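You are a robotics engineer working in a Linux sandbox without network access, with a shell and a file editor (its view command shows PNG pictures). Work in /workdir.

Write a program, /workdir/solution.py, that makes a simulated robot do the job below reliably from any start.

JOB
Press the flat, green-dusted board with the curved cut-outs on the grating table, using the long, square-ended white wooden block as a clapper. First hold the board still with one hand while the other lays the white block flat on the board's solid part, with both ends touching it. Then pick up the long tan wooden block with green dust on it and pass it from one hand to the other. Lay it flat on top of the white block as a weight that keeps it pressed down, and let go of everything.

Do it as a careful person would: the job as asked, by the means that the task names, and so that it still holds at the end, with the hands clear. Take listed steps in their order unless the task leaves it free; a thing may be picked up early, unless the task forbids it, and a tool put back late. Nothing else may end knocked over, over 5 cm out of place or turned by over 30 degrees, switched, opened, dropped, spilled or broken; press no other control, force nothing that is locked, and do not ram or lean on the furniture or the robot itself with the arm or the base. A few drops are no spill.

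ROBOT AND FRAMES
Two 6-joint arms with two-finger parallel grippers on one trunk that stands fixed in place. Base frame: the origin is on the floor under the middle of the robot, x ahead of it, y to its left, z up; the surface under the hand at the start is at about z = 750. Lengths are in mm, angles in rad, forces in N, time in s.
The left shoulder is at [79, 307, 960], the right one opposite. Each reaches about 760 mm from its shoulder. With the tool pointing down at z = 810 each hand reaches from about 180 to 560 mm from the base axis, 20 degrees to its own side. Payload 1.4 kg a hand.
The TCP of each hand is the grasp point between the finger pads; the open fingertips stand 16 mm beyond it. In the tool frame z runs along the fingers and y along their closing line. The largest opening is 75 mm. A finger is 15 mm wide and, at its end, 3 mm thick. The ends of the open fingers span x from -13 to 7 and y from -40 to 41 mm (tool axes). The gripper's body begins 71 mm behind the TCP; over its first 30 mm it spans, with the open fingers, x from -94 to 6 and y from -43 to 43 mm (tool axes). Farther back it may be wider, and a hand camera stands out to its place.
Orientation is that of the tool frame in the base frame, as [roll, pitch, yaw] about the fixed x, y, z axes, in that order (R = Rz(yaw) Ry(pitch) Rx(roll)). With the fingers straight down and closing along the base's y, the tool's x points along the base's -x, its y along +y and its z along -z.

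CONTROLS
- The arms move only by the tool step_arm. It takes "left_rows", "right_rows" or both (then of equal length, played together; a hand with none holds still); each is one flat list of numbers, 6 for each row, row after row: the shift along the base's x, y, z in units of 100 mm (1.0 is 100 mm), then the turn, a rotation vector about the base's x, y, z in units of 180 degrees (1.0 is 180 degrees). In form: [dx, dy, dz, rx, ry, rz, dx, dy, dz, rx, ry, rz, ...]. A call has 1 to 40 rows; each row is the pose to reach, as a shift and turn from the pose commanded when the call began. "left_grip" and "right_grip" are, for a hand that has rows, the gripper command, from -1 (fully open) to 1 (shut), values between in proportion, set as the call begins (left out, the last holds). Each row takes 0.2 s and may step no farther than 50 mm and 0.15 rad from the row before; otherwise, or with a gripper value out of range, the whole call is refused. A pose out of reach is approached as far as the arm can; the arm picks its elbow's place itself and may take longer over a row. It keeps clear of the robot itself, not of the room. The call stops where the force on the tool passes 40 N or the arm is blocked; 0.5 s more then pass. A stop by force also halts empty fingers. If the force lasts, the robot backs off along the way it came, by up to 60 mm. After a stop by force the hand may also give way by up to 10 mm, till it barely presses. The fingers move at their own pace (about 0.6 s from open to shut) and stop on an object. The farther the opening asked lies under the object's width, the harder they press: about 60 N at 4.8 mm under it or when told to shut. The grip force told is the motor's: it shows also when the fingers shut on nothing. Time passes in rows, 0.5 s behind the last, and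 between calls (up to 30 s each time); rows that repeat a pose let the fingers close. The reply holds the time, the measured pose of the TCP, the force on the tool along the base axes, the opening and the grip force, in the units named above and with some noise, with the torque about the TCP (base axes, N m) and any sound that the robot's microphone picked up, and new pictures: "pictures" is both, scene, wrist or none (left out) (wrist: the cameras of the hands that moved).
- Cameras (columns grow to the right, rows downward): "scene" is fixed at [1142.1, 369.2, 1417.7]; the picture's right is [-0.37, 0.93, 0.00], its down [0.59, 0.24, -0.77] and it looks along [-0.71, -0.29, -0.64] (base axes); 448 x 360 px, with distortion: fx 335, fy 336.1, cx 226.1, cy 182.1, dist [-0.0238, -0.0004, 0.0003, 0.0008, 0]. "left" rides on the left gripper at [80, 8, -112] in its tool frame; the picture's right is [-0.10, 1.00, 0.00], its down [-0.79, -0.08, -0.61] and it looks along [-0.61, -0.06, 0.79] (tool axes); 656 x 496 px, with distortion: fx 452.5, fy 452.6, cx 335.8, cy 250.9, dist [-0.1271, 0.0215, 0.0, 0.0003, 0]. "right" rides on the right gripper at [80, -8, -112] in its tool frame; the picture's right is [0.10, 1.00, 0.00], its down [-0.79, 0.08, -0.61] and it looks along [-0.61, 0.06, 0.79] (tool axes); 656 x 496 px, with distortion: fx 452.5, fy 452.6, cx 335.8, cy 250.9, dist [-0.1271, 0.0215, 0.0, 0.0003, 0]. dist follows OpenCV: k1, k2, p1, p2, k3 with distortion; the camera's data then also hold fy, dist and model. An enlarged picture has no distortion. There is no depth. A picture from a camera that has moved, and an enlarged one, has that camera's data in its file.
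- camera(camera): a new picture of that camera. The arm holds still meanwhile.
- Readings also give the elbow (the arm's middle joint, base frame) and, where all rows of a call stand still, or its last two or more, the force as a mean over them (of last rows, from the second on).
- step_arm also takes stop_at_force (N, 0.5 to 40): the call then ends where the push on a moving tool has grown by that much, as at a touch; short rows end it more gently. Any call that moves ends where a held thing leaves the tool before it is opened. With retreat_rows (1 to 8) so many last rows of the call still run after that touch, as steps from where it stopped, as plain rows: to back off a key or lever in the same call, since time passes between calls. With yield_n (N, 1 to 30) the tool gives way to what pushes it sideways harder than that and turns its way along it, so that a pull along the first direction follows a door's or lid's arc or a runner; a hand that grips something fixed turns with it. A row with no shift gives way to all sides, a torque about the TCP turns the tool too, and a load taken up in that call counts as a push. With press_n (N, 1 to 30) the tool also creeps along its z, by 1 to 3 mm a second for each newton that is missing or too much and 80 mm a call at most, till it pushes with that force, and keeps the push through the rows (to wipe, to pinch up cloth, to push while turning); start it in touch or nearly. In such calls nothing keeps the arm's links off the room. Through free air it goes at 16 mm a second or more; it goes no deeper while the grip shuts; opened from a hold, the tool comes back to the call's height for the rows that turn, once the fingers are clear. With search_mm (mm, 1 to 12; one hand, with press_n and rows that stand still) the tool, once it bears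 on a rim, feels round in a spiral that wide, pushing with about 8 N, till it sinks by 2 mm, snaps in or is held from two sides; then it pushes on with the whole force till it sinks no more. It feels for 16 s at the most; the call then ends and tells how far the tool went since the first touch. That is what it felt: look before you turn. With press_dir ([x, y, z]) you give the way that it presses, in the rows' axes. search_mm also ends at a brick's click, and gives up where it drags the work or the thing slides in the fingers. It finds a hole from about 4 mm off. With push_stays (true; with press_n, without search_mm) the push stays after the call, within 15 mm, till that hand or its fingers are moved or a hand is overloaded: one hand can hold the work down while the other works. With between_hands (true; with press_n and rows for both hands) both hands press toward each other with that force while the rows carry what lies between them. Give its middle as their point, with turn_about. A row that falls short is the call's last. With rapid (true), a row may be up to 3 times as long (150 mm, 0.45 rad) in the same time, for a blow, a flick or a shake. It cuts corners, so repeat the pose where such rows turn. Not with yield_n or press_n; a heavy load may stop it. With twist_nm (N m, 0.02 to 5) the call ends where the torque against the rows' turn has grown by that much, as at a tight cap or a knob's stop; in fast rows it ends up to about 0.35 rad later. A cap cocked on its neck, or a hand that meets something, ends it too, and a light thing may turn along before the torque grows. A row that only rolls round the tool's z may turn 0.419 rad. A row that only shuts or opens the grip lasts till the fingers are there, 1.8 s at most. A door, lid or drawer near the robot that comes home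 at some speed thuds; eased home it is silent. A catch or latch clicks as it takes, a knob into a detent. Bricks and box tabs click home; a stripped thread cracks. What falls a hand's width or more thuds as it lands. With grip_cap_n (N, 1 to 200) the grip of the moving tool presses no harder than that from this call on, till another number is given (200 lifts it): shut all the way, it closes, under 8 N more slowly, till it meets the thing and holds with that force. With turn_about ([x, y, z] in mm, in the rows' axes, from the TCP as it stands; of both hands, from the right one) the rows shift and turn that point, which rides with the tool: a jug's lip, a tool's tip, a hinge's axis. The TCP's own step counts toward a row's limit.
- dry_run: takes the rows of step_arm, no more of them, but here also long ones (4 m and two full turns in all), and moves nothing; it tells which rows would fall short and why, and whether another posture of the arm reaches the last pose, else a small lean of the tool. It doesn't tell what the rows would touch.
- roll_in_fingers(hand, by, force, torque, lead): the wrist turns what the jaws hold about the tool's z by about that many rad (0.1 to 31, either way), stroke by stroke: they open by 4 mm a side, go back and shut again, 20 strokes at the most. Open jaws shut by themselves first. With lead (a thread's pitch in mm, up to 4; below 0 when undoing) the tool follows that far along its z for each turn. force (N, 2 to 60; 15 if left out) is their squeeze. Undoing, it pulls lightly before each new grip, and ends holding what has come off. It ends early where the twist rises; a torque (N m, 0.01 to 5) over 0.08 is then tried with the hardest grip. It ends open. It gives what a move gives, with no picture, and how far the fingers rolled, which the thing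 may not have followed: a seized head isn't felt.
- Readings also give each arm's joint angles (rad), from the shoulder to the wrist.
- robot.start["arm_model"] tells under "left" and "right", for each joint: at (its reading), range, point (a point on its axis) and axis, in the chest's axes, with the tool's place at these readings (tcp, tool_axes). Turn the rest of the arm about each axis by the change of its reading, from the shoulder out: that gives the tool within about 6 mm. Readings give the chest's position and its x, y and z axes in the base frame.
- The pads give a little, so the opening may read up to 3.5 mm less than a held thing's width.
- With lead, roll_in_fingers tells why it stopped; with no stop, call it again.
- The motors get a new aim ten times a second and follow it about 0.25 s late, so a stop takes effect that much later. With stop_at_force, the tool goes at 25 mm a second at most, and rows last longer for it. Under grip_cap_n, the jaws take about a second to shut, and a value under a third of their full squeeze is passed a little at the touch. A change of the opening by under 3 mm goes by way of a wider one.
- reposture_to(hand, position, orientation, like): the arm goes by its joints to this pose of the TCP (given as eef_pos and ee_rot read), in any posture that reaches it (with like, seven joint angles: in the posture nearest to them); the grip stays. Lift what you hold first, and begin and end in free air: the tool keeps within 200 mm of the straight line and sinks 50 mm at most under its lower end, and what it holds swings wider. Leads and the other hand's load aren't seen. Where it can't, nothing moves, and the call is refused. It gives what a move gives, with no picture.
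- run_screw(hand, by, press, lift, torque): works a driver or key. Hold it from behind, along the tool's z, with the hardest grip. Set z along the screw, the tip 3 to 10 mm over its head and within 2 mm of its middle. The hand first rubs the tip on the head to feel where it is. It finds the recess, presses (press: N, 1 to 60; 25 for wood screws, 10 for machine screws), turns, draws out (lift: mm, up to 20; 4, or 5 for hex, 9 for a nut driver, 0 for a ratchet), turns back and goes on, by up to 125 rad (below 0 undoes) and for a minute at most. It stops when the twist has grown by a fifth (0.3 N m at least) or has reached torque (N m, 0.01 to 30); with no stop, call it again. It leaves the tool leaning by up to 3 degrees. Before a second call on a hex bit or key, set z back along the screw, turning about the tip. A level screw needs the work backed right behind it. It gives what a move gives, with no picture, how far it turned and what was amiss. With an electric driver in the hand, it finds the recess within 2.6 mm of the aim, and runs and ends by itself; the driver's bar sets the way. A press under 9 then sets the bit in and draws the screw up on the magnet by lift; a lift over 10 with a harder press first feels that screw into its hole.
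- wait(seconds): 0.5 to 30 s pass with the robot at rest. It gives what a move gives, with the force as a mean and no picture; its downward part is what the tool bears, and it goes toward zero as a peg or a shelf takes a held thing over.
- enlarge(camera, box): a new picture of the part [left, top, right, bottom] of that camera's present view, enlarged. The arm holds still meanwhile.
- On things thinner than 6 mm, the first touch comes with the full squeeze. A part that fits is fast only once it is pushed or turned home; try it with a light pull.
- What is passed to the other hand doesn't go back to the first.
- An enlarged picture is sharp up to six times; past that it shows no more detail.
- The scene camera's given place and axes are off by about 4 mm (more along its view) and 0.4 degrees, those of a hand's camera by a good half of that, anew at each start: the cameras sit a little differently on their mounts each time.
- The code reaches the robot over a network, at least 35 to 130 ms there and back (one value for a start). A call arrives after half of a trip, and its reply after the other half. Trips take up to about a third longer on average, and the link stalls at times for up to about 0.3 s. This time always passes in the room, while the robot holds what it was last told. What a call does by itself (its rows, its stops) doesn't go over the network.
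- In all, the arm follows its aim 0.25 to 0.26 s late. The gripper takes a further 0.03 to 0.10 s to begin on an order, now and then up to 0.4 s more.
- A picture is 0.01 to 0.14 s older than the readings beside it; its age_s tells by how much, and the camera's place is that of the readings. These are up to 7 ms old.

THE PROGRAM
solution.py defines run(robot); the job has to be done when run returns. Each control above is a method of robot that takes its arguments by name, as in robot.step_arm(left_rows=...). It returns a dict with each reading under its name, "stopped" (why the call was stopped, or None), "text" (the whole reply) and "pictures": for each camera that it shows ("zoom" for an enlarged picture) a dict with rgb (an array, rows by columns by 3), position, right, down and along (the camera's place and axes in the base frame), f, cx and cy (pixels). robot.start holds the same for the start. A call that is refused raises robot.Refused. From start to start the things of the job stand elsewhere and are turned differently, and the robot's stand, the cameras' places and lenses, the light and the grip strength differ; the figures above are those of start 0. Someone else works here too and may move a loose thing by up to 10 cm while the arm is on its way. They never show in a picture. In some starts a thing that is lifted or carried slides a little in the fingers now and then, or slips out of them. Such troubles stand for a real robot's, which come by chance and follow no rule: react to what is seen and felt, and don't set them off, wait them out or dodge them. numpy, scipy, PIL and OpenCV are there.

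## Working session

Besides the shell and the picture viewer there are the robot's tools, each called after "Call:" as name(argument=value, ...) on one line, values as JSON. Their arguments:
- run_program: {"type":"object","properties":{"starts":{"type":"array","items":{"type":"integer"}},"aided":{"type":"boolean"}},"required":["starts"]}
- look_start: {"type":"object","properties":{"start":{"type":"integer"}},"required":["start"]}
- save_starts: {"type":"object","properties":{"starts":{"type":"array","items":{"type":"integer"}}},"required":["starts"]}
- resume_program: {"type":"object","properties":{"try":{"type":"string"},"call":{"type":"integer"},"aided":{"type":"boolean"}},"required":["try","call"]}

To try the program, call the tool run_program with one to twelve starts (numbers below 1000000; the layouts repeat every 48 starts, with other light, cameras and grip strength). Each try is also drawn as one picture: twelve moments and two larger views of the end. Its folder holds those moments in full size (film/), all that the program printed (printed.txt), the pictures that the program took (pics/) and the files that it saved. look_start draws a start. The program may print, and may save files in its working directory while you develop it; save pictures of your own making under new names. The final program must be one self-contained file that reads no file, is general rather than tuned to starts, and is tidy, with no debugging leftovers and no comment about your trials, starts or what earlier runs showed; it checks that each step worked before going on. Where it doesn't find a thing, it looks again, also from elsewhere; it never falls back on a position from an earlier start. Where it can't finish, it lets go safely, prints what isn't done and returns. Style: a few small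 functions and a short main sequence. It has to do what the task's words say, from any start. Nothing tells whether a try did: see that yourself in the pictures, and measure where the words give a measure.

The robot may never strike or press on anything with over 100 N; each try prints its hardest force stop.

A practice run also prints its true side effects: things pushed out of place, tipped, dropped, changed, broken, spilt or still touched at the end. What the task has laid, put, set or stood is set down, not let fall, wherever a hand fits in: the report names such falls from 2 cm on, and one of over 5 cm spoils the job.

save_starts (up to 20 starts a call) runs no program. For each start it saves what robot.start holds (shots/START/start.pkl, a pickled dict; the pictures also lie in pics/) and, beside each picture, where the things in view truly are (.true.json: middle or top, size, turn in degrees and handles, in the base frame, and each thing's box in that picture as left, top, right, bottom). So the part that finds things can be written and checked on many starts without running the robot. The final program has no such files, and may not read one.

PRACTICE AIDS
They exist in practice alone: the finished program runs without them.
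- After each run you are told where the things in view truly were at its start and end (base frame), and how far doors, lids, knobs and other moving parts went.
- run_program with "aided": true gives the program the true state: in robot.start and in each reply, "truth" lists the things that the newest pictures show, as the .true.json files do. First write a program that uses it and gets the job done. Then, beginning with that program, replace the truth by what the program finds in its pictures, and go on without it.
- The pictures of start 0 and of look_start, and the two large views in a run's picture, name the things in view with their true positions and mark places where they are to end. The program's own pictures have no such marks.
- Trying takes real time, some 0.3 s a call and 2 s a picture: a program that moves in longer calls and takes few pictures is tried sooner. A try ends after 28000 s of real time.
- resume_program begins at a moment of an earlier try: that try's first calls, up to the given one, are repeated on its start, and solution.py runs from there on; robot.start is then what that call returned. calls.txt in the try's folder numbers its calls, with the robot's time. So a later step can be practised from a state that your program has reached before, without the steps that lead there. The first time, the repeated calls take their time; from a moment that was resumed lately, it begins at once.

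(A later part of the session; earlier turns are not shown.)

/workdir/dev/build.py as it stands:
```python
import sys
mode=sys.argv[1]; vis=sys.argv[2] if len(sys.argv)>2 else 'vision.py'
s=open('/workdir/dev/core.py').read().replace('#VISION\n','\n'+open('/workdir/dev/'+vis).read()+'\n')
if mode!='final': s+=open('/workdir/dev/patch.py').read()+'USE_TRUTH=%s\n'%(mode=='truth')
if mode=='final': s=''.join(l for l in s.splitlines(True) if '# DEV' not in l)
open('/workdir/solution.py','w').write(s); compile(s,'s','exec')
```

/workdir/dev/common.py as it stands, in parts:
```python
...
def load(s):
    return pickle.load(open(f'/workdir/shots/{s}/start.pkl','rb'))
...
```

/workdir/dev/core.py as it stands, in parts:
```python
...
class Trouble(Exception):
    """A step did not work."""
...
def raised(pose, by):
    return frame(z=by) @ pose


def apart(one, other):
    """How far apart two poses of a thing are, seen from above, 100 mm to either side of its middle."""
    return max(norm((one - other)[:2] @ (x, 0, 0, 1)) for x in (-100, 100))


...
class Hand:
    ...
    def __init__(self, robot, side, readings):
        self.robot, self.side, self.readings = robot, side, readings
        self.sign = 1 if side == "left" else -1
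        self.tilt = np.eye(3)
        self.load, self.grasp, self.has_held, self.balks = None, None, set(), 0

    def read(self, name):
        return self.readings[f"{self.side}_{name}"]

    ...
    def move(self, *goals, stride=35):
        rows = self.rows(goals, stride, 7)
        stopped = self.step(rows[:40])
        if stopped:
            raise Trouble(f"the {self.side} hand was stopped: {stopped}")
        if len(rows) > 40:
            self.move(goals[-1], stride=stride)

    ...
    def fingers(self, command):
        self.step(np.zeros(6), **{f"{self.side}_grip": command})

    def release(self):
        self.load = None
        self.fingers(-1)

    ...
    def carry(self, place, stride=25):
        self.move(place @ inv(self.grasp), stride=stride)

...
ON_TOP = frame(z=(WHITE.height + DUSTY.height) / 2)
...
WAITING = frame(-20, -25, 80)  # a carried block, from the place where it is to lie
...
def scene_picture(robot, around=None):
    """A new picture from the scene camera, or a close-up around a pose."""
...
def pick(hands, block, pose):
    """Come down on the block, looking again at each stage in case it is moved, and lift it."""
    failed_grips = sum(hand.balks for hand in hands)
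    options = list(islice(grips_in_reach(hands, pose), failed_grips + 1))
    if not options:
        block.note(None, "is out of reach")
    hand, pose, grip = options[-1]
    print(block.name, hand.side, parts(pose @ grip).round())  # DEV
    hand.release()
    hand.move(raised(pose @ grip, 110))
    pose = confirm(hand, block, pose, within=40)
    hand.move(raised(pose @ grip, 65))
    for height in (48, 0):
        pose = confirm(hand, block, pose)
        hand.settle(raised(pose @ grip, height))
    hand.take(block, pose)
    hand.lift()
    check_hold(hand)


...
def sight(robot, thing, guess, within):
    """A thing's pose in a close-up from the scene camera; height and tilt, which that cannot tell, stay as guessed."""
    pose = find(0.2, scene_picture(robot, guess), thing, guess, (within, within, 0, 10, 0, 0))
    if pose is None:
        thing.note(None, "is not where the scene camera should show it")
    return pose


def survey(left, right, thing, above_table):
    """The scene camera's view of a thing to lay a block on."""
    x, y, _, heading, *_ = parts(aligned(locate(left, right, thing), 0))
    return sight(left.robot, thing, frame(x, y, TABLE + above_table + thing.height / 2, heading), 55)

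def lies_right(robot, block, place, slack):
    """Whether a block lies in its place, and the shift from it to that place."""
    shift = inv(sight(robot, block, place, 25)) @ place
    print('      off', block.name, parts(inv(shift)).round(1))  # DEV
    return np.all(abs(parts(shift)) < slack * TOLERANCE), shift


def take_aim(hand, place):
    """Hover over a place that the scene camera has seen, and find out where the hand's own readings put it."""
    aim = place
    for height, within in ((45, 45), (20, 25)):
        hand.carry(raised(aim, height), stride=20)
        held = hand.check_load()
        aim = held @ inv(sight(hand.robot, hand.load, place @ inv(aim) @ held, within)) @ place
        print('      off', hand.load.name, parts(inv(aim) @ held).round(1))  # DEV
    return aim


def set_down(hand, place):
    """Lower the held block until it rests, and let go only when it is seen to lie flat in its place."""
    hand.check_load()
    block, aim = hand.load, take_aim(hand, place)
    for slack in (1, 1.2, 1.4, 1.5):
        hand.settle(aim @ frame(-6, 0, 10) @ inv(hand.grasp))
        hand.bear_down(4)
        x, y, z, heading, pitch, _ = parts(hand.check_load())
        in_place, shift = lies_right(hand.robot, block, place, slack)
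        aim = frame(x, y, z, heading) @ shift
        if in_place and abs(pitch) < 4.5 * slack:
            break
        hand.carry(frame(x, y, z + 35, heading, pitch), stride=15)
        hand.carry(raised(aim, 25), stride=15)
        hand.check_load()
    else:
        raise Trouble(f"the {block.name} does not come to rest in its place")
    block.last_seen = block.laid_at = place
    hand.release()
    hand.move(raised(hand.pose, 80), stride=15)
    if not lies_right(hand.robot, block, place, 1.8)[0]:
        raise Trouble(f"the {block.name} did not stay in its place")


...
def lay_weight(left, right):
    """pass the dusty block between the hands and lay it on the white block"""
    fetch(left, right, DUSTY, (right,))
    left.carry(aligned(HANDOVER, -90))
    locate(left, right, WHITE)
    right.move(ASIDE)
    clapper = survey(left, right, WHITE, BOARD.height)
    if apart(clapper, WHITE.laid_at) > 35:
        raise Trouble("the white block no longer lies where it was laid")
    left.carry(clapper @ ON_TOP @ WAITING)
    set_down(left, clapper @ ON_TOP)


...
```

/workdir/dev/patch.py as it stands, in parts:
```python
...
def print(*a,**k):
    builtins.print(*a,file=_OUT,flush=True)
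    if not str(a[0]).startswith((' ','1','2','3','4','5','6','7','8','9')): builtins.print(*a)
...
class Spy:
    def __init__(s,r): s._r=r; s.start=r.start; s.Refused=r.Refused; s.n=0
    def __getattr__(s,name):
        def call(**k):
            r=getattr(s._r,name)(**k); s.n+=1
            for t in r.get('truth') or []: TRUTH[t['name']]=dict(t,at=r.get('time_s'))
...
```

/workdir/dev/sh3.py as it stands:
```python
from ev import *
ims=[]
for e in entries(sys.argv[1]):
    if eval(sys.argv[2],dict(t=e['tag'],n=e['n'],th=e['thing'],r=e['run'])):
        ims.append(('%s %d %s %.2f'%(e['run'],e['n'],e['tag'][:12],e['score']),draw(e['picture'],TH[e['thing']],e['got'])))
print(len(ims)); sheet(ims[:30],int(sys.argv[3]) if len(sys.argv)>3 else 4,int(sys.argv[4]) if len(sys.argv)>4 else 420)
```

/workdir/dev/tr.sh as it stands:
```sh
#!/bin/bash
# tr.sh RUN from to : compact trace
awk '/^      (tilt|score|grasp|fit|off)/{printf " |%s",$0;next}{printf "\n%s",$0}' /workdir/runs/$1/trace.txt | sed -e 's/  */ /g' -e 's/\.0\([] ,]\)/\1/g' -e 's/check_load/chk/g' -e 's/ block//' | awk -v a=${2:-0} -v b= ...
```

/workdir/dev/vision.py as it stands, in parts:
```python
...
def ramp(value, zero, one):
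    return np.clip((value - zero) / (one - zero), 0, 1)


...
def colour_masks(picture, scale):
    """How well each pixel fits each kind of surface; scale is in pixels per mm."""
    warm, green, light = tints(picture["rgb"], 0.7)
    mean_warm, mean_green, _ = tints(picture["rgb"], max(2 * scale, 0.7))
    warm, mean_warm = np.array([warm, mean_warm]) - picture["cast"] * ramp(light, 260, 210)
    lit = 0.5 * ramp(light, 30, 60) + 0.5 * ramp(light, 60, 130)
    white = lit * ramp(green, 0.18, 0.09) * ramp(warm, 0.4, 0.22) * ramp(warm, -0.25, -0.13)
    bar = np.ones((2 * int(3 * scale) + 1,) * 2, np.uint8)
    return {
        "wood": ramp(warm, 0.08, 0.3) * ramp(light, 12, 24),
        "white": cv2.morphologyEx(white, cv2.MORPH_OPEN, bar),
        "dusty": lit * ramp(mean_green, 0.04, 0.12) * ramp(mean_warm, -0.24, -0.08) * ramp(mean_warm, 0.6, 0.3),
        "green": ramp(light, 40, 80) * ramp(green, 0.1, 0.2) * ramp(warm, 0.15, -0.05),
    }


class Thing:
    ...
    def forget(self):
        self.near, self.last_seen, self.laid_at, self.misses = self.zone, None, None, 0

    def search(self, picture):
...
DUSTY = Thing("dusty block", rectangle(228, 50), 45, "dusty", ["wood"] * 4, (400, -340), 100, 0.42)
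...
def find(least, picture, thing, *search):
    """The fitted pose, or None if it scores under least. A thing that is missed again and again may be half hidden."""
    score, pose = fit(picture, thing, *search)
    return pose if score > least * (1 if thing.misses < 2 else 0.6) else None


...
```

```bash
cd /workdir/dev; python3 - <<'E'
v=open('vision.py').read(); c=open('core.py').read(); p=open('patch.py').read()
def rep(s,a,b):
    assert s.count(a)==1,a
    return s.replace(a,b)
v=rep(v,'''        "wood": ramp(warm, 0.08, 0.3) * ramp(light, 12, 24),
''','''        "wood": np.maximum(ramp(warm, 0.08, 0.3) * ramp(light, 12, 24) - picture.get("other_wood", 0), 0),
''')
v=rep(v,'''        self.near, self.last_seen, self.laid_at, self.misses = self.zone, None, None, 0
''','''        self.near, self.misses = self.zone, 0
        self.last_seen = self.laid_at = self.backdrop = None
''')
c=rep(c,'''    """A thing's pose in a close-up from the scene camera; height and tilt, which that cannot tell, stay as guessed."""
    pose = find(0.2, scene_picture(robot, guess), thing, guess, (within, within, 0, 10, 0, 0))
''','''    """A thing's pose in a close-up from the scene camera; height and tilt, which that cannot tell, stay as guessed.

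    Wood that shows in the thing's backdrop, a close-up from before it came, is not counted as part of it.
    """
    picture, before = scene_picture(robot, guess), thing.backdrop
    if before:
        wood = colour_masks(before, 1)["wood"]
        shift = np.c_[np.eye(2), [picture[centre] - before[centre] for centre in ("cx", "cy")]]
        picture["other_wood"] = cv2.warpAffine(wood, shift, wood.shape[::-1])
    pose = find(0.2, picture, thing, guess, (within, within, 0, 10, 0, 0))
''')
c=rep(c,'''        aim = held @ inv(sight(hand.robot, hand.load, place @ inv(aim) @ held, within)) @ place
''','''        aim, earlier = held @ inv(sight(hand.robot, hand.load, place @ inv(aim) @ held, within)) @ place, aim
''')
c=rep(c,'''  # DEV
    return aim
''','''  # DEV
    if apart(aim, earlier) > 15:
        raise Trouble(f"two sightings of the held {hand.load.name} disagree")
    return aim
''')
c=rep(c,'''        in_place, shift = lies_right(''','''        if z < place[2, 3] - 30:
            raise Trouble(f"the {block.name} came down beside its place")
        in_place, shift = lies_right(''')
c=rep(c,'''    left.carry(clapper @ ON_TOP @ WAITING)
''','''    DUSTY.backdrop = scene_picture(left.robot, clapper)
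    left.carry(clapper @ ON_TOP @ WAITING)
''')
p=rep(p,'''    def __init__(s,r): s._r=r; s.start=r.start; s.Refused=r.Refused; s.n=0
''','''    def __init__(s,r):
        s._r=r; s.start=r.start; s.Refused=r.Refused; s.n=0
        if 'scene' not in (r.start.get('pictures') or {}): s.start=dict(r.start,**r.camera(camera='scene'))
''')
open('vision.py','w').write(v); open('core.py','w').write(c); open('patch.py','w').write(p)
E
python3 build.py vision; sed -n 1,75p /workdir/runs/039_start619/calls.txt | awk '{printf "%s:%s:%s ",$1,$2,substr($4,1,4)}'; python3 - <<'E'
import pickle
L=pickle.load(open('/workdir/runs/040_start614/log.pkl','rb'))
print({(e['picture']['rgb'].shape,round(e['picture']['f'],2)) for e in L if e['kind']=='find' and e['tag'].split('/')[-1] in ('take_aim','survey','lies_right')})
E
```

```text
1:1.0:step 2:2.9:step 3:3.9:step 4:5.0:step 5:5.1:came 6:7.2:came 7:9.3:dry_ 8:9.3:dry_ 9:9.4:dry_ 10:9.5:dry_ 11:9.5:dry_ 12:9.6:dry_ 13:9.6:dry_ 14:9.7:dry_ 15:9.8:dry_ 16:10.5:step 17:12.7:step 18:14.3:wait 19:14.3:came 20:17.9:step 21:19.4:wait 22:19.4:came 23:23.0:step 24:25.1:step 25:26.1:step 26:26.9:step 27:26.9:dry_ 28:27.0:dry_ 29:27.1:dry_ 30:27.1:dry_ 31:27.2:dry_ 32:27.3:dry_ 33:27.3:dry_ 34:27.4:dry_ 35:27.5:dry_ 36:28.2:step 37:30.2:step 38:31.8:wait 39:31.8:came 40:34.7:step 41:36.2:wait 42:36.3:came 43:39.7:step 44:41.2:wait 45:41.3:came 46:45.5:step 47:47.3:step 48:49.0:step 49:50.8:step 50:52.5:step 51:54.5:step 52:55.5:step 53:56.2:step 54:56.3:dry_ 55:56.4:dry_ 56:56.4:dry_ 57:56.5:dry_ 58:56.5:dry_ 59:56.6:dry_ 60:56.7:dry_ 61:56.7:dry_ 62:56.8:dry_ 63:56.9:dry_ 64:56.9:dry_ 65:57.7:step 66:59.6:step 67:61.2:wait 68:61.2:came 69:64.0:step 70:65.6:wait 71:65.6:came 72:68.8:step 73:70.3:wait 74:70.4:came 75:74.8:step {((358, 448, 3), 870.6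), ((358, 448, 3), 871.0), ((358, 448, 3), 872.6), ((358, 448, 3), 873.0)}
```

```bash
cd /workdir/dev; python3 - <<'E'
c=open('core.py').read()
a=c.index('        wood = colour_masks(before'); b=c.index('    pose = find(0.2, picture')
c=c[:a]+'''        zoom = picture["f"] / before["f"]
        warp = np.c_[zoom * np.eye(2), [picture[centre] - zoom * before[centre] for centre in ("cx", "cy")]]
        picture["other_wood"] = cv2.warpAffine(colour_masks(before, 1)["wood"], warp, picture["rgb"].shape[1::-1])
'''+c[b:]
open('core.py','w').write(c)
E
python3 build.py vision
```

```text
(no output)
```

Call:
resume_program(try="039_start619", call=26, aided=true)

```text
start 619: the program ran to its end; ended at 406 s after 316 calls; force stops 0; side effects: none; picture: runs/041_start619/film.png
truly, at the start (base frame, mm): routed offcut middle [570.0, 102.0, 761.0], turned 180.0 degrees; white wooden block middle [316.0, -129.0, 774.0], turned -171.0 degrees; dusty wooden block middle [365.0, -324.0, 772.0], turned 106.0 degrees; thin wooden sliver middle [441.0, 47.0, 764.0], turned 180.0 degrees
truly, at the end (base frame, mm): routed offcut middle [570.0, 102.0, 761.0], turned 180.0 degrees; white wooden block middle [512.0, 226.0, 796.0], turned -6.0 degrees; dusty wooden block middle [512.0, 225.0, 842.0], turned -6.0 degrees; wood file middle [478.0, -598.0, 765.0], turned -81.0 degrees; white foam scrap middle [557.0, -528.0, 764.0], turned -168.0 degrees; medium hex key middle [397.0, -680.0, 754.0], turned -174.0 degrees; steel rule middle [301.0, -722.0, 751.0], turned 94.0 degrees; thin wooden sliver middle [441.0, 47.0, 764.0], turned 180.0 degrees
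white block right [ 292. -184.  778.   10.   -8.    0.]
Trouble: the right hand does not get to its place.
white block right [ 293. -181.  777.   10.    0.    0.]
Trouble: the right hand does not get to its place.
white block right [ 309. -178.  776.   10.   -8.   -0.]
Trouble: the right hand does not get to its place.
white block right [ 309. -179.  777.   10.    0.    0.]
Trouble: the right hand does not get to its place.
white block right [ 317. -177.  775.   10.    0.    0.]
Trouble: the right hand does not get to its place.
white block right [ 303. -179.  780.   10.    0.    8.]
dusty block right [ 350. -280.  776.  -75.  -28.   -0.]
```

```bash
cd /workdir/dev; ./tr.sh 041_start619 0 75 300 | grep -v "^ *dry" | sed -e 's/| tilt \[[^]]*\] [0-9]* //' | cut -c1-260 | head -40; python3 sh3.py 041_start619 "n<32 and 'pick' in t" 3 450
```

```text
 1 27.6 make_room/park/move R p[318.1 -379.9 990.9] F[-4 1.3 -2.1] w75 0 
 2 28.3 make_room/park/move R p[320.7 -381 990.6] F[0.6 0 -0.9] w75 0 
 3 29.3 make_room/park/move L p[319.7 380.4 990.4] F[-2 -0.3 -0.6] w74.9 0 
 4 30.1 make_room/park/move L p[319.2 379.9 989.5] F[-4.9 -0.1 -3.8] w74.9 0 | fit locate board 0.51 [568.7 105.7 761 -0.7 0 0] err [-1.3 3.7 0 -0.7] tilt 0 | fit locate white 0.48 [365.1 -170.6 774 10.3 0 0] err [-1.9 1.4 0 0.3] tilt 0
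white right [ 292. -184. 778. 10. -8. 0.]
 16 35 pick/release/fingers R p[320.9 -380.7 990.6] F[-2.6 0.8 -1] w75 0 
 17 37 pick/move R p[295.2 -181.7 893.1] F[-1.6 -2.9 1.4] w75 0 | fit pick white 0.99 [368.3 -168.4 773.5 10.2 0 0] err [1.3 3.6 -0.5 0.2] tilt 0
 20 41.9 pick/move R p[298.2 -180 844.3] F[3.4 0.3 1.4] w75 0 | fit pick white 0.98 [368.2 -167.7 773.6 10.1 0 0] err [1.2 4.3 -0.4 0.1] tilt 0
 23 46.6 pick/settle R p[294.9 -181.3 826.8] F[0.9 -0.9 1.4] w75 0 | fit pick white 0.99 [368.2 -167.7 773 10.1 0 0] err [1.2 4.3 -1 0.1] tilt 0
 26 52.8 pick/settle R p[292.3 -182.9 810.4] F[-0.4 0.1 1.1] w75 0 ["stopped in row 5 (right hand): the force on the tool changed by as much as was asked; the commanded pose now lies on the row's line, as far along as the tool got"] 
 27 54.5 pick/settle R p[290.2 -183 808.4] F[-2 -0.1 0.7] w75 0 ["stopped in row 3 (right hand): the force on the tool changed by as much as was asked; the commanded pose now lies on the row's line, as far along as the tool got"] 
 28 56.2 pick/settle R p[290.1 -183 804.5] F[1.1 1.8 -0.7] w75 0 ["stopped in row 4 (right hand): the force on the tool changed by as much as was asked; the commanded pose now lies on the row's line, as far along as the tool got"] 
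 29 57.9 pick/settle R p[288.3 -184 803.6] F[0.8 0.7 0.9] w75 0 ["stopped in row 3 (right hand): the force on the tool changed by as much as was asked; the commanded pose now lies on the row's line, as far along as the tool got"] 
Trouble: the right hand does not get to its place.
 30 59.7 make_room/park/move R p[282.1 -184.5 895] F[-1.2 -1 -3.3] w75 0 
 31 61.6 make_room/park/move R p[321.7 -377.4 993.1] F[-6.3 1.1 -3.5] w75 0 
 32 62.6 make_room/park/move L p[319.6 379.7 990] F[0.1 0.6 -0.2] w74.9 0 
 33 63.4 make_room/park/move L p[319.6 379.7 990] F[-0.7 0.1 -0.1] w74.9 0 
white right [ 293. -181. 777. 10. 0. 0.]
 45 64.8 pick/release/fingers R p[321.1 -378.5 993.5] F[-3.1 1.1 -2.5] w75 0 
 46 66.8 pick/move R p[295.9 -180.1 890.2] F[0.7 -1.1 1.5] w75 0 | fit pick white 0.98 [368.4 -168.9 773.2 10.1 0 0] err [1.4 3.1 -0.8 0.1] tilt 0
 49 71.5 pick/move R p[294.1 -181.7 843.2] F[0.4 -0.8 2] w75 0 | fit pick white 0.98 [368.3 -168.4 771.9 10.1 0 0] err [1.3 3.6 -2.1 0.1] tilt 0
 52 76.8 pick/settle R p[292.3 -182.1 823.3] F[0.2 -1.1 1.5] w75 0 | fit pick white 0.98 [368.2 -168 771.7 10 0 0] err [1.2 4 -2.3 0] tilt 0
 55 83.6 pick/settle R p[289.7 -184 802] F[0 0.3 1.3] w75 0 ["stopped in row 5 (right hand): the force on the tool changed by as much as was asked; the commanded pose now lies on the row's line, as far along as the tool got"] 
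 56 85.4 pick/settle R p[290.5 -184 802.1] F[0.8 1.2 0.7] w75 0 ["stopped in row 3 (right hand): the force on the tool changed by as much as was asked; the commanded pose now lies on the row's line, as far along as the tool got"] 
 57 87.2 pick/settle R p[290.2 -185.3 802.1] F[-0.5 0.3 1.9] w75 0 ["stopped in row 3 (right hand): the force on the tool changed by as much as was asked; the commanded pose now lies on the row's line, as far along as the tool got"] 
 58 89 pick/settle R p[290.6 -185.3 801.8] F[1.3 0.6 1] w75 0 ["stopped in row 3 (right hand): the force on the tool changed by as much as was asked; the commanded pose now lies on the row's line, as far along as the tool got"] 
Trouble: the right hand does not get to its place.
 59 90.8 make_room/park/move R p[289.6 -184 893.9] F[0.2 0.3 -2.6] w75 0 
 60 92.8 make_room/park/move R p[319.3 -379.3 994.1] F[-5.3 3 -3.9] w75 0 
 61 93.7 make_room/park/move L p[319.7 379.7 990.1] F[-0.5 0.4 0.7] w74.9 0 
 62 94.5 make_room/park/move L p[319.7 380.6 990] F[-0.9 -0.7 -0.9] w74.9 0 
white right [ 309. -178. 776. 10. -8. -0.]
3
```

View /workdir/dev/a.png

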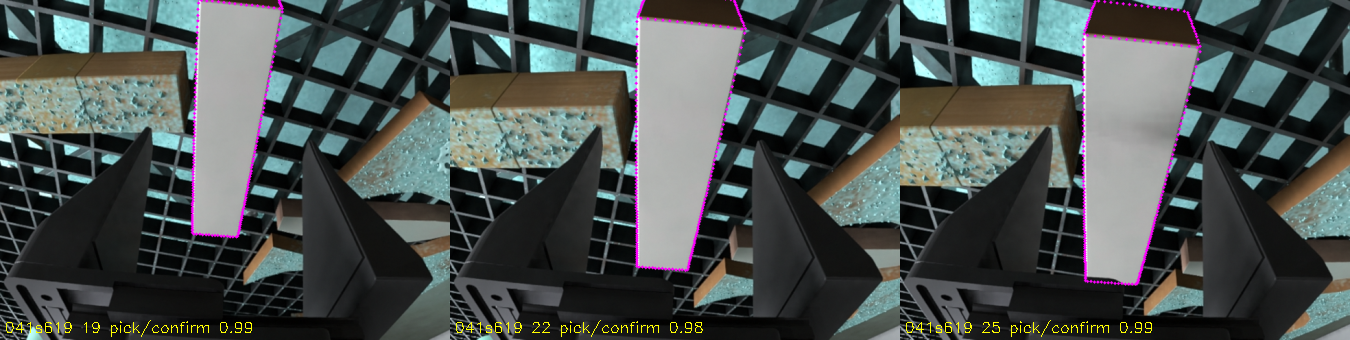

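```bash
cd /workdir/dev; python3 - <<'E'
c=open('core.py').read()
a='''    hand.release()
    hand.move(raised(pose @ grip, 110))
'''
assert c.count(a)==1
c=c.replace(a,'''    hand.fingers(-0.62 if failed_grips % 2 else -1)  # half-open fingers fit in beside a close neighbour
    hand.move(raised(pose @ grip, 110))
''')
c=c.replace("half-open fingers fit","a narrower opening fits")
open('core.py','w').write(c)
E
python3 build.py vision
```

```text
(no output)
```

Call:
resume_program(try="039_start619", call=26, aided=true)

```text
start 619: the program ran to its end; ended at 265 s after 169 calls; force stops 0; side effects: none; picture: runs/042_start619/film.png
truly, at the start (base frame, mm): routed offcut middle [570.0, 102.0, 761.0], turned 180.0 degrees; white wooden block middle [316.0, -129.0, 774.0], turned -171.0 degrees; dusty wooden block middle [365.0, -324.0, 772.0], turned 106.0 degrees; thin wooden sliver middle [441.0, 47.0, 764.0], turned 180.0 degrees
truly, at the end (base frame, mm): routed offcut middle [570.0, 102.0, 761.0], turned 180.0 degrees; white wooden block middle [514.0, 227.0, 796.0], turned -5.0 degrees; dusty wooden block middle [516.0, 223.0, 842.0], turned -4.0 degrees; wood file middle [478.0, -598.0, 765.0], turned -81.0 degrees; white foam scrap middle [557.0, -528.0, 764.0], turned -168.0 degrees; medium hex key middle [397.0, -680.0, 754.0], turned -174.0 degrees; steel rule middle [301.0, -722.0, 751.0], turned 94.0 degrees; thin wooden sliver middle [441.0, 47.0, 764.0], turned 180.0 degrees
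white block right [ 292. -184.  778.   10.   -8.   -0.]
Trouble: the right hand does not get to its place.
white block right [ 293. -181.  777.   10.    0.    0.]
dusty block right [ 348. -266.  776.  -75.  -28.    0.]
```

Call:
run_program(starts=[614,511,547], aided=true)

```text
start 614: the program ran to its end; ended at 275 s after 177 calls; force stops 0; side effects: none; picture: runs/043_start614/film.png
truly, at the start (base frame, mm): routed offcut middle [503.0, 103.0, 761.0], turned 180.0 degrees; white wooden block middle [373.0, -144.0, 774.0], turned 11.0 degrees; dusty wooden block middle [295.0, -349.0, 772.0], turned 128.0 degrees; thin wooden sliver middle [418.0, 47.0, 764.0], turned 180.0 degrees; wood file middle [394.0, -598.0, 765.0], turned -81.0 degrees; white foam scrap middle [474.0, -528.0, 764.0], turned -168.0 degrees
truly, at the end (base frame, mm): routed offcut middle [503.0, 102.0, 761.0], turned 180.0 degrees; white wooden block middle [445.0, 226.0, 796.0], turned 174.0 degrees; dusty wooden block middle [447.0, 225.0, 842.0], turned -7.0 degrees; wood file middle [394.0, -598.0, 765.0], turned -81.0 degrees; white foam scrap middle [474.0, -528.0, 764.0], turned -168.0 degrees; medium hex key middle [314.0, -680.0, 754.0], turned -174.0 degrees; thin wooden sliver middle [418.0, 47.0, 764.0], turned 180.0 degrees; steel rule middle [218.0, -722.0, 751.0], turned 94.0 degrees
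white block left [ 332. -152.  778.   11.  -30.    0.]
Trouble: the white block is not where it was expected.
white block right [ 226. -184.  784.   11.   -8.    0.]
dusty block right [ 253. -297.  776.  -52.   -8.   -0.]

start 511: the program ran to its end; ended at 403 s after 252 calls; force stops 0; side effects: none; picture: runs/043_start511/film.png
truly, at the start (base frame, mm): routed offcut middle [584.0, 7.0, 761.0], turned -180.0 degrees; white wooden block middle [265.0, -298.0, 774.0], turned -73.0 degrees; dusty wooden block middle [428.0, -478.0, 772.0], turned -172.0 degrees; thin wooden sliver middle [476.0, -87.0, 764.0], turned 180.0 degrees
truly, at the end (base frame, mm): routed offcut middle [584.0, 7.0, 761.0], turned 180.0 degrees; white wooden block middle [507.0, 126.0, 796.0], turned 175.0 degrees; dusty wooden block middle [502.0, 122.0, 842.0], turned -4.0 degrees; wood file middle [484.0, -698.0, 765.0], turned -81.0 degrees; thin wooden sliver middle [476.0, -87.0, 764.0], turned 180.0 degrees; white foam scrap middle [563.0, -628.0, 764.0], turned -168.0 degrees
white block left [ 249. -256.  778.  -73.  -30.    0.]
Trouble: the white block is not where it was expected.
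white block right [ 328. -283.  782.  -72.  -28.    0.]
Trouble: the white block is not where the scene camera should show it.
Trouble: the white block is not where the scene camera should show it.
dusty block right [ 366. -489.  776.    8.  -28.    0.]

start 547: the program ran to its end; ended at 244 s after 145 calls; force stops 0; side effects: none; picture: runs/043_start547/film.png
truly, at the start (base frame, mm): routed offcut middle [672.0, 167.0, 761.0], turned 180.0 degrees; white wooden block middle [470.0, -67.0, 774.0], turned -178.0 degrees; dusty wooden block middle [483.0, -281.0, 772.0], turned -29.0 degrees; thin wooden sliver middle [540.0, 90.0, 764.0], turned 180.0 degrees
truly, at the end (base frame, mm): routed offcut middle [672.0, 167.0, 761.0], turned 180.0 degrees; white wooden block middle [601.0, 295.0, 796.0], turned 174.0 degrees; dusty wooden block middle [600.0, 296.0, 842.0], turned 173.0 degrees; wood file middle [590.0, -548.0, 765.0], turned -81.0 degrees; medium hex key middle [509.0, -630.0, 754.0], turned -174.0 degrees; steel rule middle [413.0, -672.0, 751.0], turned 94.0 degrees; white foam scrap middle [669.0, -478.0, 764.0], turned -168.0 degrees; thin wooden sliver middle [539.0, 107.0, 764.0], turned 178.0 degrees
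white block left [424. -65. 778.   1. -30.   0.]
dusty block right [ 419. -253.  776.  -29.  -28.    0.]
Trouble: the dusty block is not where it was expected.
dusty block right [ 473. -297.  778.  -29.  -28.    0.]
```

```bash
cd /workdir/dev; python3 build.py final; cp ../solution.py final_c7b.py; awk 'length>120{print FILENAME": "FNR": "length}' ../solution.py; grep -n "print\|open(\|DEV\|truth" ../solution.py; diff final_c7.py ../solution.py
```

```text
685:            print(f"Trouble: {trouble}.")
700:        print(f"Not done: {step.__doc__}.")
76c76
<         "wood": ramp(warm, 0.08, 0.3) * ramp(light, 12, 24),
---
>         "wood": np.maximum(ramp(warm, 0.08, 0.3) * ramp(light, 12, 24) - picture.get("other_wood", 0), 0),
107c107,108
<         self.near, self.last_seen, self.laid_at, self.misses = self.zone, None, None, 0
---
>         self.near, self.misses = self.zone, 0
>         self.last_seen = self.laid_at = self.backdrop = None
510c511
<     hand.release()
---
>     hand.fingers(-0.62 if failed_grips % 2 else -1)  # a narrower opening fits in beside a close neighbour
573,574c574,583
<     """A thing's pose in a close-up from the scene camera; height and tilt, which that cannot tell, stay as guessed."""
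<     pose = find(0.2, scene_picture(robot, guess), thing, guess, (within, within, 0, 10, 0, 0))
---
>     """A thing's pose in a close-up from the scene camera; height and tilt, which that cannot tell, stay as guessed.
> 
>     Wood that shows in the thing's backdrop, a close-up from before it came, is not counted as part of it.
>     """
>     picture, before = scene_picture(robot, guess), thing.backdrop
>     if before:
>         zoom = picture["f"] / before["f"]
>         warp = np.c_[zoom * np.eye(2), [picture[centre] - zoom * before[centre] for centre in ("cx", "cy")]]
>         picture["other_wood"] = cv2.warpAffine(colour_masks(before, 1)["wood"], warp, picture["rgb"].shape[1::-1])
>     pose = find(0.2, picture, thing, guess, (within, within, 0, 10, 0, 0))
598c607,609
<         aim = held @ inv(sight(hand.robot, hand.load, place @ inv(aim) @ held, within)) @ place
---
>         aim, earlier = held @ inv(sight(hand.robot, hand.load, place @ inv(aim) @ held, within)) @ place, aim
>     if apart(aim, earlier) > 15:
>         raise Trouble(f"two sightings of the held {hand.load.name} disagree")
609a621,622
>         if z < place[2, 3] - 30:
>             raise Trouble(f"the {block.name} came down beside its place")
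643a657
>     DUSTY.backdrop = scene_picture(left.robot, clapper)
```

Call:
run_program(starts=[624,625,626,627,628,629,630,631,632,633,634,635], aided=false)

```text
start 624: the program ran to its end; ended at 207 s after 138 calls; force stops 0; side effects: none; picture: runs/044_start624/film.png
truly, at the start (base frame, mm): routed offcut middle [534.0, 76.0, 761.0], turned 180.0 degrees; white wooden block middle [298.0, -207.0, 774.0], turned 169.0 degrees; dusty wooden block middle [363.0, -382.0, 772.0], turned 37.0 degrees; thin wooden sliver middle [426.0, -49.0, 764.0], turned 180.0 degrees; wood file middle [434.0, -630.0, 765.0], turned -81.0 degrees; white foam scrap middle [513.0, -560.0, 764.0], turned -168.0 degrees
truly, at the end (base frame, mm): routed offcut middle [534.0, 76.0, 761.0], turned 180.0 degrees; white wooden block middle [468.0, 202.0, 796.0], turned -6.0 degrees; dusty wooden block middle [466.0, 203.0, 842.0], turned 173.0 degrees; wood file middle [434.0, -630.0, 765.0], turned -81.0 degrees; white foam scrap middle [513.0, -560.0, 764.0], turned -168.0 degrees; medium hex key middle [353.0, -712.0, 754.0], turned -174.0 degrees; thin wooden sliver middle [426.0, -49.0, 764.0], turned 180.0 degrees; steel rule middle [257.0, -754.0, 751.0], turned 94.0 degrees

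start 625: the program ran to its end; ended at 220 s after 135 calls; force stops 0; side effects: none; picture: runs/044_start625/film.png
truly, at the start (base frame, mm): routed offcut middle [620.0, 57.0, 761.0], turned 180.0 degrees; white wooden block middle [298.0, -194.0, 774.0], turned -13.0 degrees; dusty wooden block middle [376.0, -378.0, 772.0], turned -83.0 degrees; thin wooden sliver middle [489.0, -10.0, 764.0], turned 180.0 degrees
truly, at the end (base frame, mm): routed offcut middle [620.0, 57.0, 761.0], turned 180.0 degrees; white wooden block middle [550.0, 183.0, 796.0], turned 174.0 degrees; dusty wooden block middle [543.0, 186.0, 842.0], turned 174.0 degrees; wood file middle [539.0, -648.0, 765.0], turned -81.0 degrees; white foam scrap middle [618.0, -578.0, 764.0], turned -168.0 degrees; medium hex key middle [458.0, -730.0, 754.0], turned -174.0 degrees

start 626: the program ran to its end; ended at 250 s after 159 calls; force stops 0; side effects: none; picture: runs/044_start626/film.png
truly, at the start (base frame, mm): routed offcut middle [622.0, 58.0, 761.0], turned -180.0 degrees; white wooden block middle [388.0, -170.0, 774.0], turned -180.0 degrees; dusty wooden block middle [353.0, -391.0, 772.0], turned -87.0 degrees; thin wooden sliver middle [491.0, -10.0, 764.0], turned -180.0 degrees
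truly, at the end (base frame, mm): routed offcut middle [622.0, 58.0, 761.0], turned 180.0 degrees; white wooden block middle [551.0, 184.0, 796.0], turned -6.0 degrees; dusty wooden block middle [549.0, 185.0, 842.0], turned 174.0 degrees; wood file middle [542.0, -648.0, 765.0], turned -81.0 degrees; white foam scrap middle [621.0, -578.0, 764.0], turned -168.0 degrees; medium hex key middle [461.0, -730.0, 754.0], turned -174.0 degrees
Trouble: the dusty block is not where it was expected.

start 627: the program ran to its end; ended at 235 s after 151 calls; force stops 0; side effects: none; picture: runs/044_start627/film.png
truly, at the start (base frame, mm): routed offcut middle [584.0, 4.0, 761.0], turned -180.0 degrees; white wooden block middle [360.0, -259.0, 774.0], turned 0.0 degrees; dusty wooden block middle [269.0, -438.0, 772.0], turned 75.0 degrees; thin wooden sliver middle [476.0, -93.0, 764.0], turned 180.0 degrees
truly, at the end (base frame, mm): routed offcut middle [584.0, 4.0, 761.0], turned 180.0 degrees; white wooden block middle [516.0, 131.0, 796.0], turned 173.0 degrees; dusty wooden block middle [510.0, 132.0, 842.0], turned -7.0 degrees; wood file middle [484.0, -701.0, 765.0], turned -81.0 degrees; thin wooden sliver middle [476.0, -93.0, 764.0], turned 180.0 degrees; white foam scrap middle [563.0, -631.0, 764.0], turned -168.0 degrees
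Trouble: the white block is not where it was expected.

start 628: the program ran to its end; ended at 205 s after 140 calls; force stops 0; side effects: none; picture: runs/044_start628/film.png
truly, at the start (base frame, mm): routed offcut middle [584.0, 40.0, 761.0], turned 180.0 degrees; white wooden block middle [385.0, -240.0, 774.0], turned 179.0 degrees; dusty wooden block middle [448.0, -428.0, 772.0], turned 161.0 degrees; thin wooden sliver middle [476.0, -69.0, 764.0], turned 180.0 degrees; wood file middle [484.0, -664.0, 765.0], turned -81.0 degrees; white foam scrap middle [563.0, -594.0, 764.0], turned -168.0 degrees
truly, at the end (base frame, mm): routed offcut middle [584.0, 40.0, 761.0], turned 180.0 degrees; white wooden block middle [527.0, 170.0, 796.0], turned -7.0 degrees; dusty wooden block middle [533.0, 173.0, 842.0], turned -7.0 degrees; wood file middle [484.0, -664.0, 765.0], turned -81.0 degrees; white foam scrap middle [563.0, -594.0, 764.0], turned -168.0 degrees; thin wooden sliver middle [476.0, -69.0, 764.0], turned 180.0 degrees; medium hex key middle [403.0, -746.0, 754.0], turned -174.0 degrees

start 629: the program ran to its end; ended at 213 s after 137 calls; force stops 0; side effects: none; picture: runs/044_start629/film.png
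truly, at the start (base frame, mm): routed offcut middle [613.0, 107.0, 761.0], turned 180.0 degrees; white wooden block middle [306.0, -133.0, 774.0], turned -170.0 degrees; dusty wooden block middle [350.0, -299.0, 772.0], turned 54.0 degrees; thin wooden sliver middle [498.0, 60.0, 764.0], turned 180.0 degrees; wood file middle [513.0, -598.0, 765.0], turned -81.0 degrees
truly, at the end (base frame, mm): routed offcut middle [613.0, 107.0, 761.0], turned 180.0 degrees; white wooden block middle [547.0, 229.0, 796.0], turned -8.0 degrees; dusty wooden block middle [539.0, 229.0, 842.0], turned 171.0 degrees; wood file middle [513.0, -598.0, 765.0], turned -81.0 degrees; white foam scrap middle [592.0, -528.0, 764.0], turned -168.0 degrees; medium hex key middle [432.0, -680.0, 754.0], turned -174.0 degrees; steel rule middle [336.0, -722.0, 751.0], turned 94.0 degrees; thin wooden sliver middle [498.0, 60.0, 764.0], turned 180.0 degrees

start 630: the program ran to its end; ended at 284 s after 189 calls; force stops 0; side effects: none; picture: runs/044_start630/film.png
truly, at the start (base frame, mm): routed offcut middle [634.0, 8.0, 761.0], turned 180.0 degrees; white wooden block middle [343.0, -214.0, 774.0], turned 179.0 degrees; dusty wooden block middle [369.0, -340.0, 772.0], turned 154.0 degrees; thin wooden sliver middle [526.0, -83.0, 764.0], turned 180.0 degrees
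truly, at the end (base frame, mm): routed offcut middle [634.0, 8.0, 761.0], turned 180.0 degrees; white wooden block middle [571.0, 133.0, 796.0], turned -7.0 degrees; dusty wooden block middle [567.0, 133.0, 842.0], turned -8.0 degrees; wood file middle [534.0, -697.0, 765.0], turned -81.0 degrees; thin wooden sliver middle [526.0, -83.0, 764.0], turned 180.0 degrees; white foam scrap middle [613.0, -627.0, 764.0], turned -168.0 degrees
Trouble: the dusty block is not where it was expected.
Trouble: the dusty block is not in the right hand.
Trouble: the dusty block is not in the right hand.

start 631: the program ran to its end; ended at 247 s after 163 calls; force stops 0; side effects: none; picture: runs/044_start631/film.png
truly, at the start (base frame, mm): routed offcut middle [622.0, 107.0, 761.0], turned 180.0 degrees; white wooden block middle [491.0, -173.0, 774.0], turned 176.0 degrees; dusty wooden block middle [362.0, -278.0, 772.0], turned 12.0 degrees; thin wooden sliver middle [491.0, 40.0, 764.0], turned 180.0 degrees
truly, at the end (base frame, mm): routed offcut middle [622.0, 107.0, 761.0], turned 180.0 degrees; white wooden block middle [549.0, 237.0, 796.0], turned -7.0 degrees; dusty wooden block middle [547.0, 241.0, 842.0], turned 173.0 degrees; wood file middle [542.0, -598.0, 765.0], turned -81.0 degrees; medium hex key middle [461.0, -680.0, 754.0], turned -174.0 degrees; white foam scrap middle [621.0, -528.0, 764.0], turned -168.0 degrees; steel rule middle [365.0, -722.0, 751.0], turned 94.0 degrees

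start 632: the program ran to its end; ended at 208 s after 141 calls; force stops 0; side effects: none; picture: runs/044_start632/film.png
truly, at the start (base frame, mm): routed offcut middle [620.0, 57.0, 761.0], turned 180.0 degrees; white wooden block middle [372.0, -214.0, 774.0], turned 3.0 degrees; dusty wooden block middle [531.0, -338.0, 772.0], turned 1.0 degrees; thin wooden sliver middle [495.0, 5.0, 764.0], turned 180.0 degrees
truly, at the end (base frame, mm): routed offcut middle [620.0, 57.0, 761.0], turned 180.0 degrees; white wooden block middle [546.0, 177.0, 796.0], turned 176.0 degrees; dusty wooden block middle [541.0, 180.0, 842.0], turned 176.0 degrees; wood file middle [520.0, -648.0, 765.0], turned -81.0 degrees; white foam scrap middle [599.0, -578.0, 764.0], turned -168.0 degrees; medium hex key middle [439.0, -730.0, 754.0], turned -174.0 degrees

start 633: the program ran to its end; ended at 190 s after 123 calls; force stops 0; side effects: none; picture: runs/044_start633/film.png
truly, at the start (base frame, mm): routed offcut middle [568.0, 167.0, 761.0], turned 180.0 degrees; white wooden block middle [283.0, -178.0, 774.0], turned -134.0 degrees; dusty wooden block middle [367.0, -330.0, 772.0], turned 5.0 degrees; thin wooden sliver middle [436.0, 90.0, 764.0], turned 180.0 degrees; wood file middle [486.0, -548.0, 765.0], turned -81.0 degrees; white foam scrap middle [565.0, -478.0, 764.0], turned -168.0 degrees
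truly, at the end (base frame, mm): routed offcut middle [568.0, 167.0, 761.0], turned 180.0 degrees; white wooden block middle [503.0, 298.0, 796.0], turned -7.0 degrees; dusty wooden block middle [506.0, 301.0, 842.0], turned 172.0 degrees; wood file middle [486.0, -548.0, 765.0], turned -81.0 degrees; medium hex key middle [405.0, -630.0, 754.0], turned -174.0 degrees; white foam scrap middle [565.0, -478.0, 764.0], turned -168.0 degrees; steel rule middle [309.0, -672.0, 751.0], turned 94.0 degrees; thin wooden sliver middle [436.0, 90.0, 764.0], turned 180.0 degrees

start 634: the program ran to its end; ended at 221 s after 156 calls; force stops 0; side effects: none; picture: runs/044_start634/film.png
truly, at the start (base frame, mm): routed offcut middle [616.0, 52.0, 761.0], turned 180.0 degrees; white wooden block middle [346.0, -203.0, 774.0], turned -168.0 degrees; dusty wooden block middle [317.0, -374.0, 772.0], turned -25.0 degrees; thin wooden sliver middle [487.0, -3.0, 764.0], turned 180.0 degrees
truly, at the end (base frame, mm): routed offcut middle [616.0, 52.0, 761.0], turned 180.0 degrees; white wooden block middle [543.0, 177.0, 796.0], turned -6.0 degrees; dusty wooden block middle [535.0, 177.0, 842.0], turned 174.0 degrees; wood file middle [524.0, -648.0, 765.0], turned -81.0 degrees; white foam scrap middle [603.0, -578.0, 764.0], turned -168.0 degrees; medium hex key middle [443.0, -730.0, 754.0], turned -174.0 degrees
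Trouble: the white block is not where it was expected.

start 635: the program ran to its end; ended at 221 s after 150 calls; force stops 0; side effects: none; picture: runs/044_start635/film.png
truly, at the start (base frame, mm): routed offcut middle [627.0, 157.0, 761.0], turned 180.0 degrees; white wooden block middle [470.0, -66.0, 774.0], turned 4.0 degrees; dusty wooden block middle [289.0, -269.0, 772.0], turned 178.0 degrees; thin wooden sliver middle [496.0, 93.0, 764.0], turned 180.0 degrees
truly, at the end (base frame, mm): routed offcut middle [627.0, 157.0, 761.0], turned 180.0 degrees; white wooden block middle [559.0, 289.0, 796.0], turned -7.0 degrees; dusty wooden block middle [559.0, 294.0, 842.0], turned -8.0 degrees; wood file middle [546.0, -548.0, 765.0], turned -81.0 degrees; medium hex key middle [465.0, -630.0, 754.0], turned -174.0 degrees; steel rule middle [369.0, -672.0, 751.0], turned 94.0 degrees; white foam scrap middle [625.0, -478.0, 764.0], turned -168.0 degrees; thin wooden sliver middle [494.0, 106.0, 764.0], turned 177.0 degrees
```

```bash
cd /workdir; cmp solution.py dev/final_c7b.py && echo same; wc -l solution.py; ls runs | tail -15; cat runs/044_start630/printed.txt
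```

```text
same
700 solution.py
043_start511
043_start547
043_start614
044_start624
044_start625
044_start626
044_start627
044_start628
044_start629
044_start630
044_start631
044_start632
044_start633
044_start634
044_start635
Trouble: the dusty block is not where it was expected.
Trouble: the dusty block is not in the right hand.
Trouble: the dusty block is not in the right hand.
```

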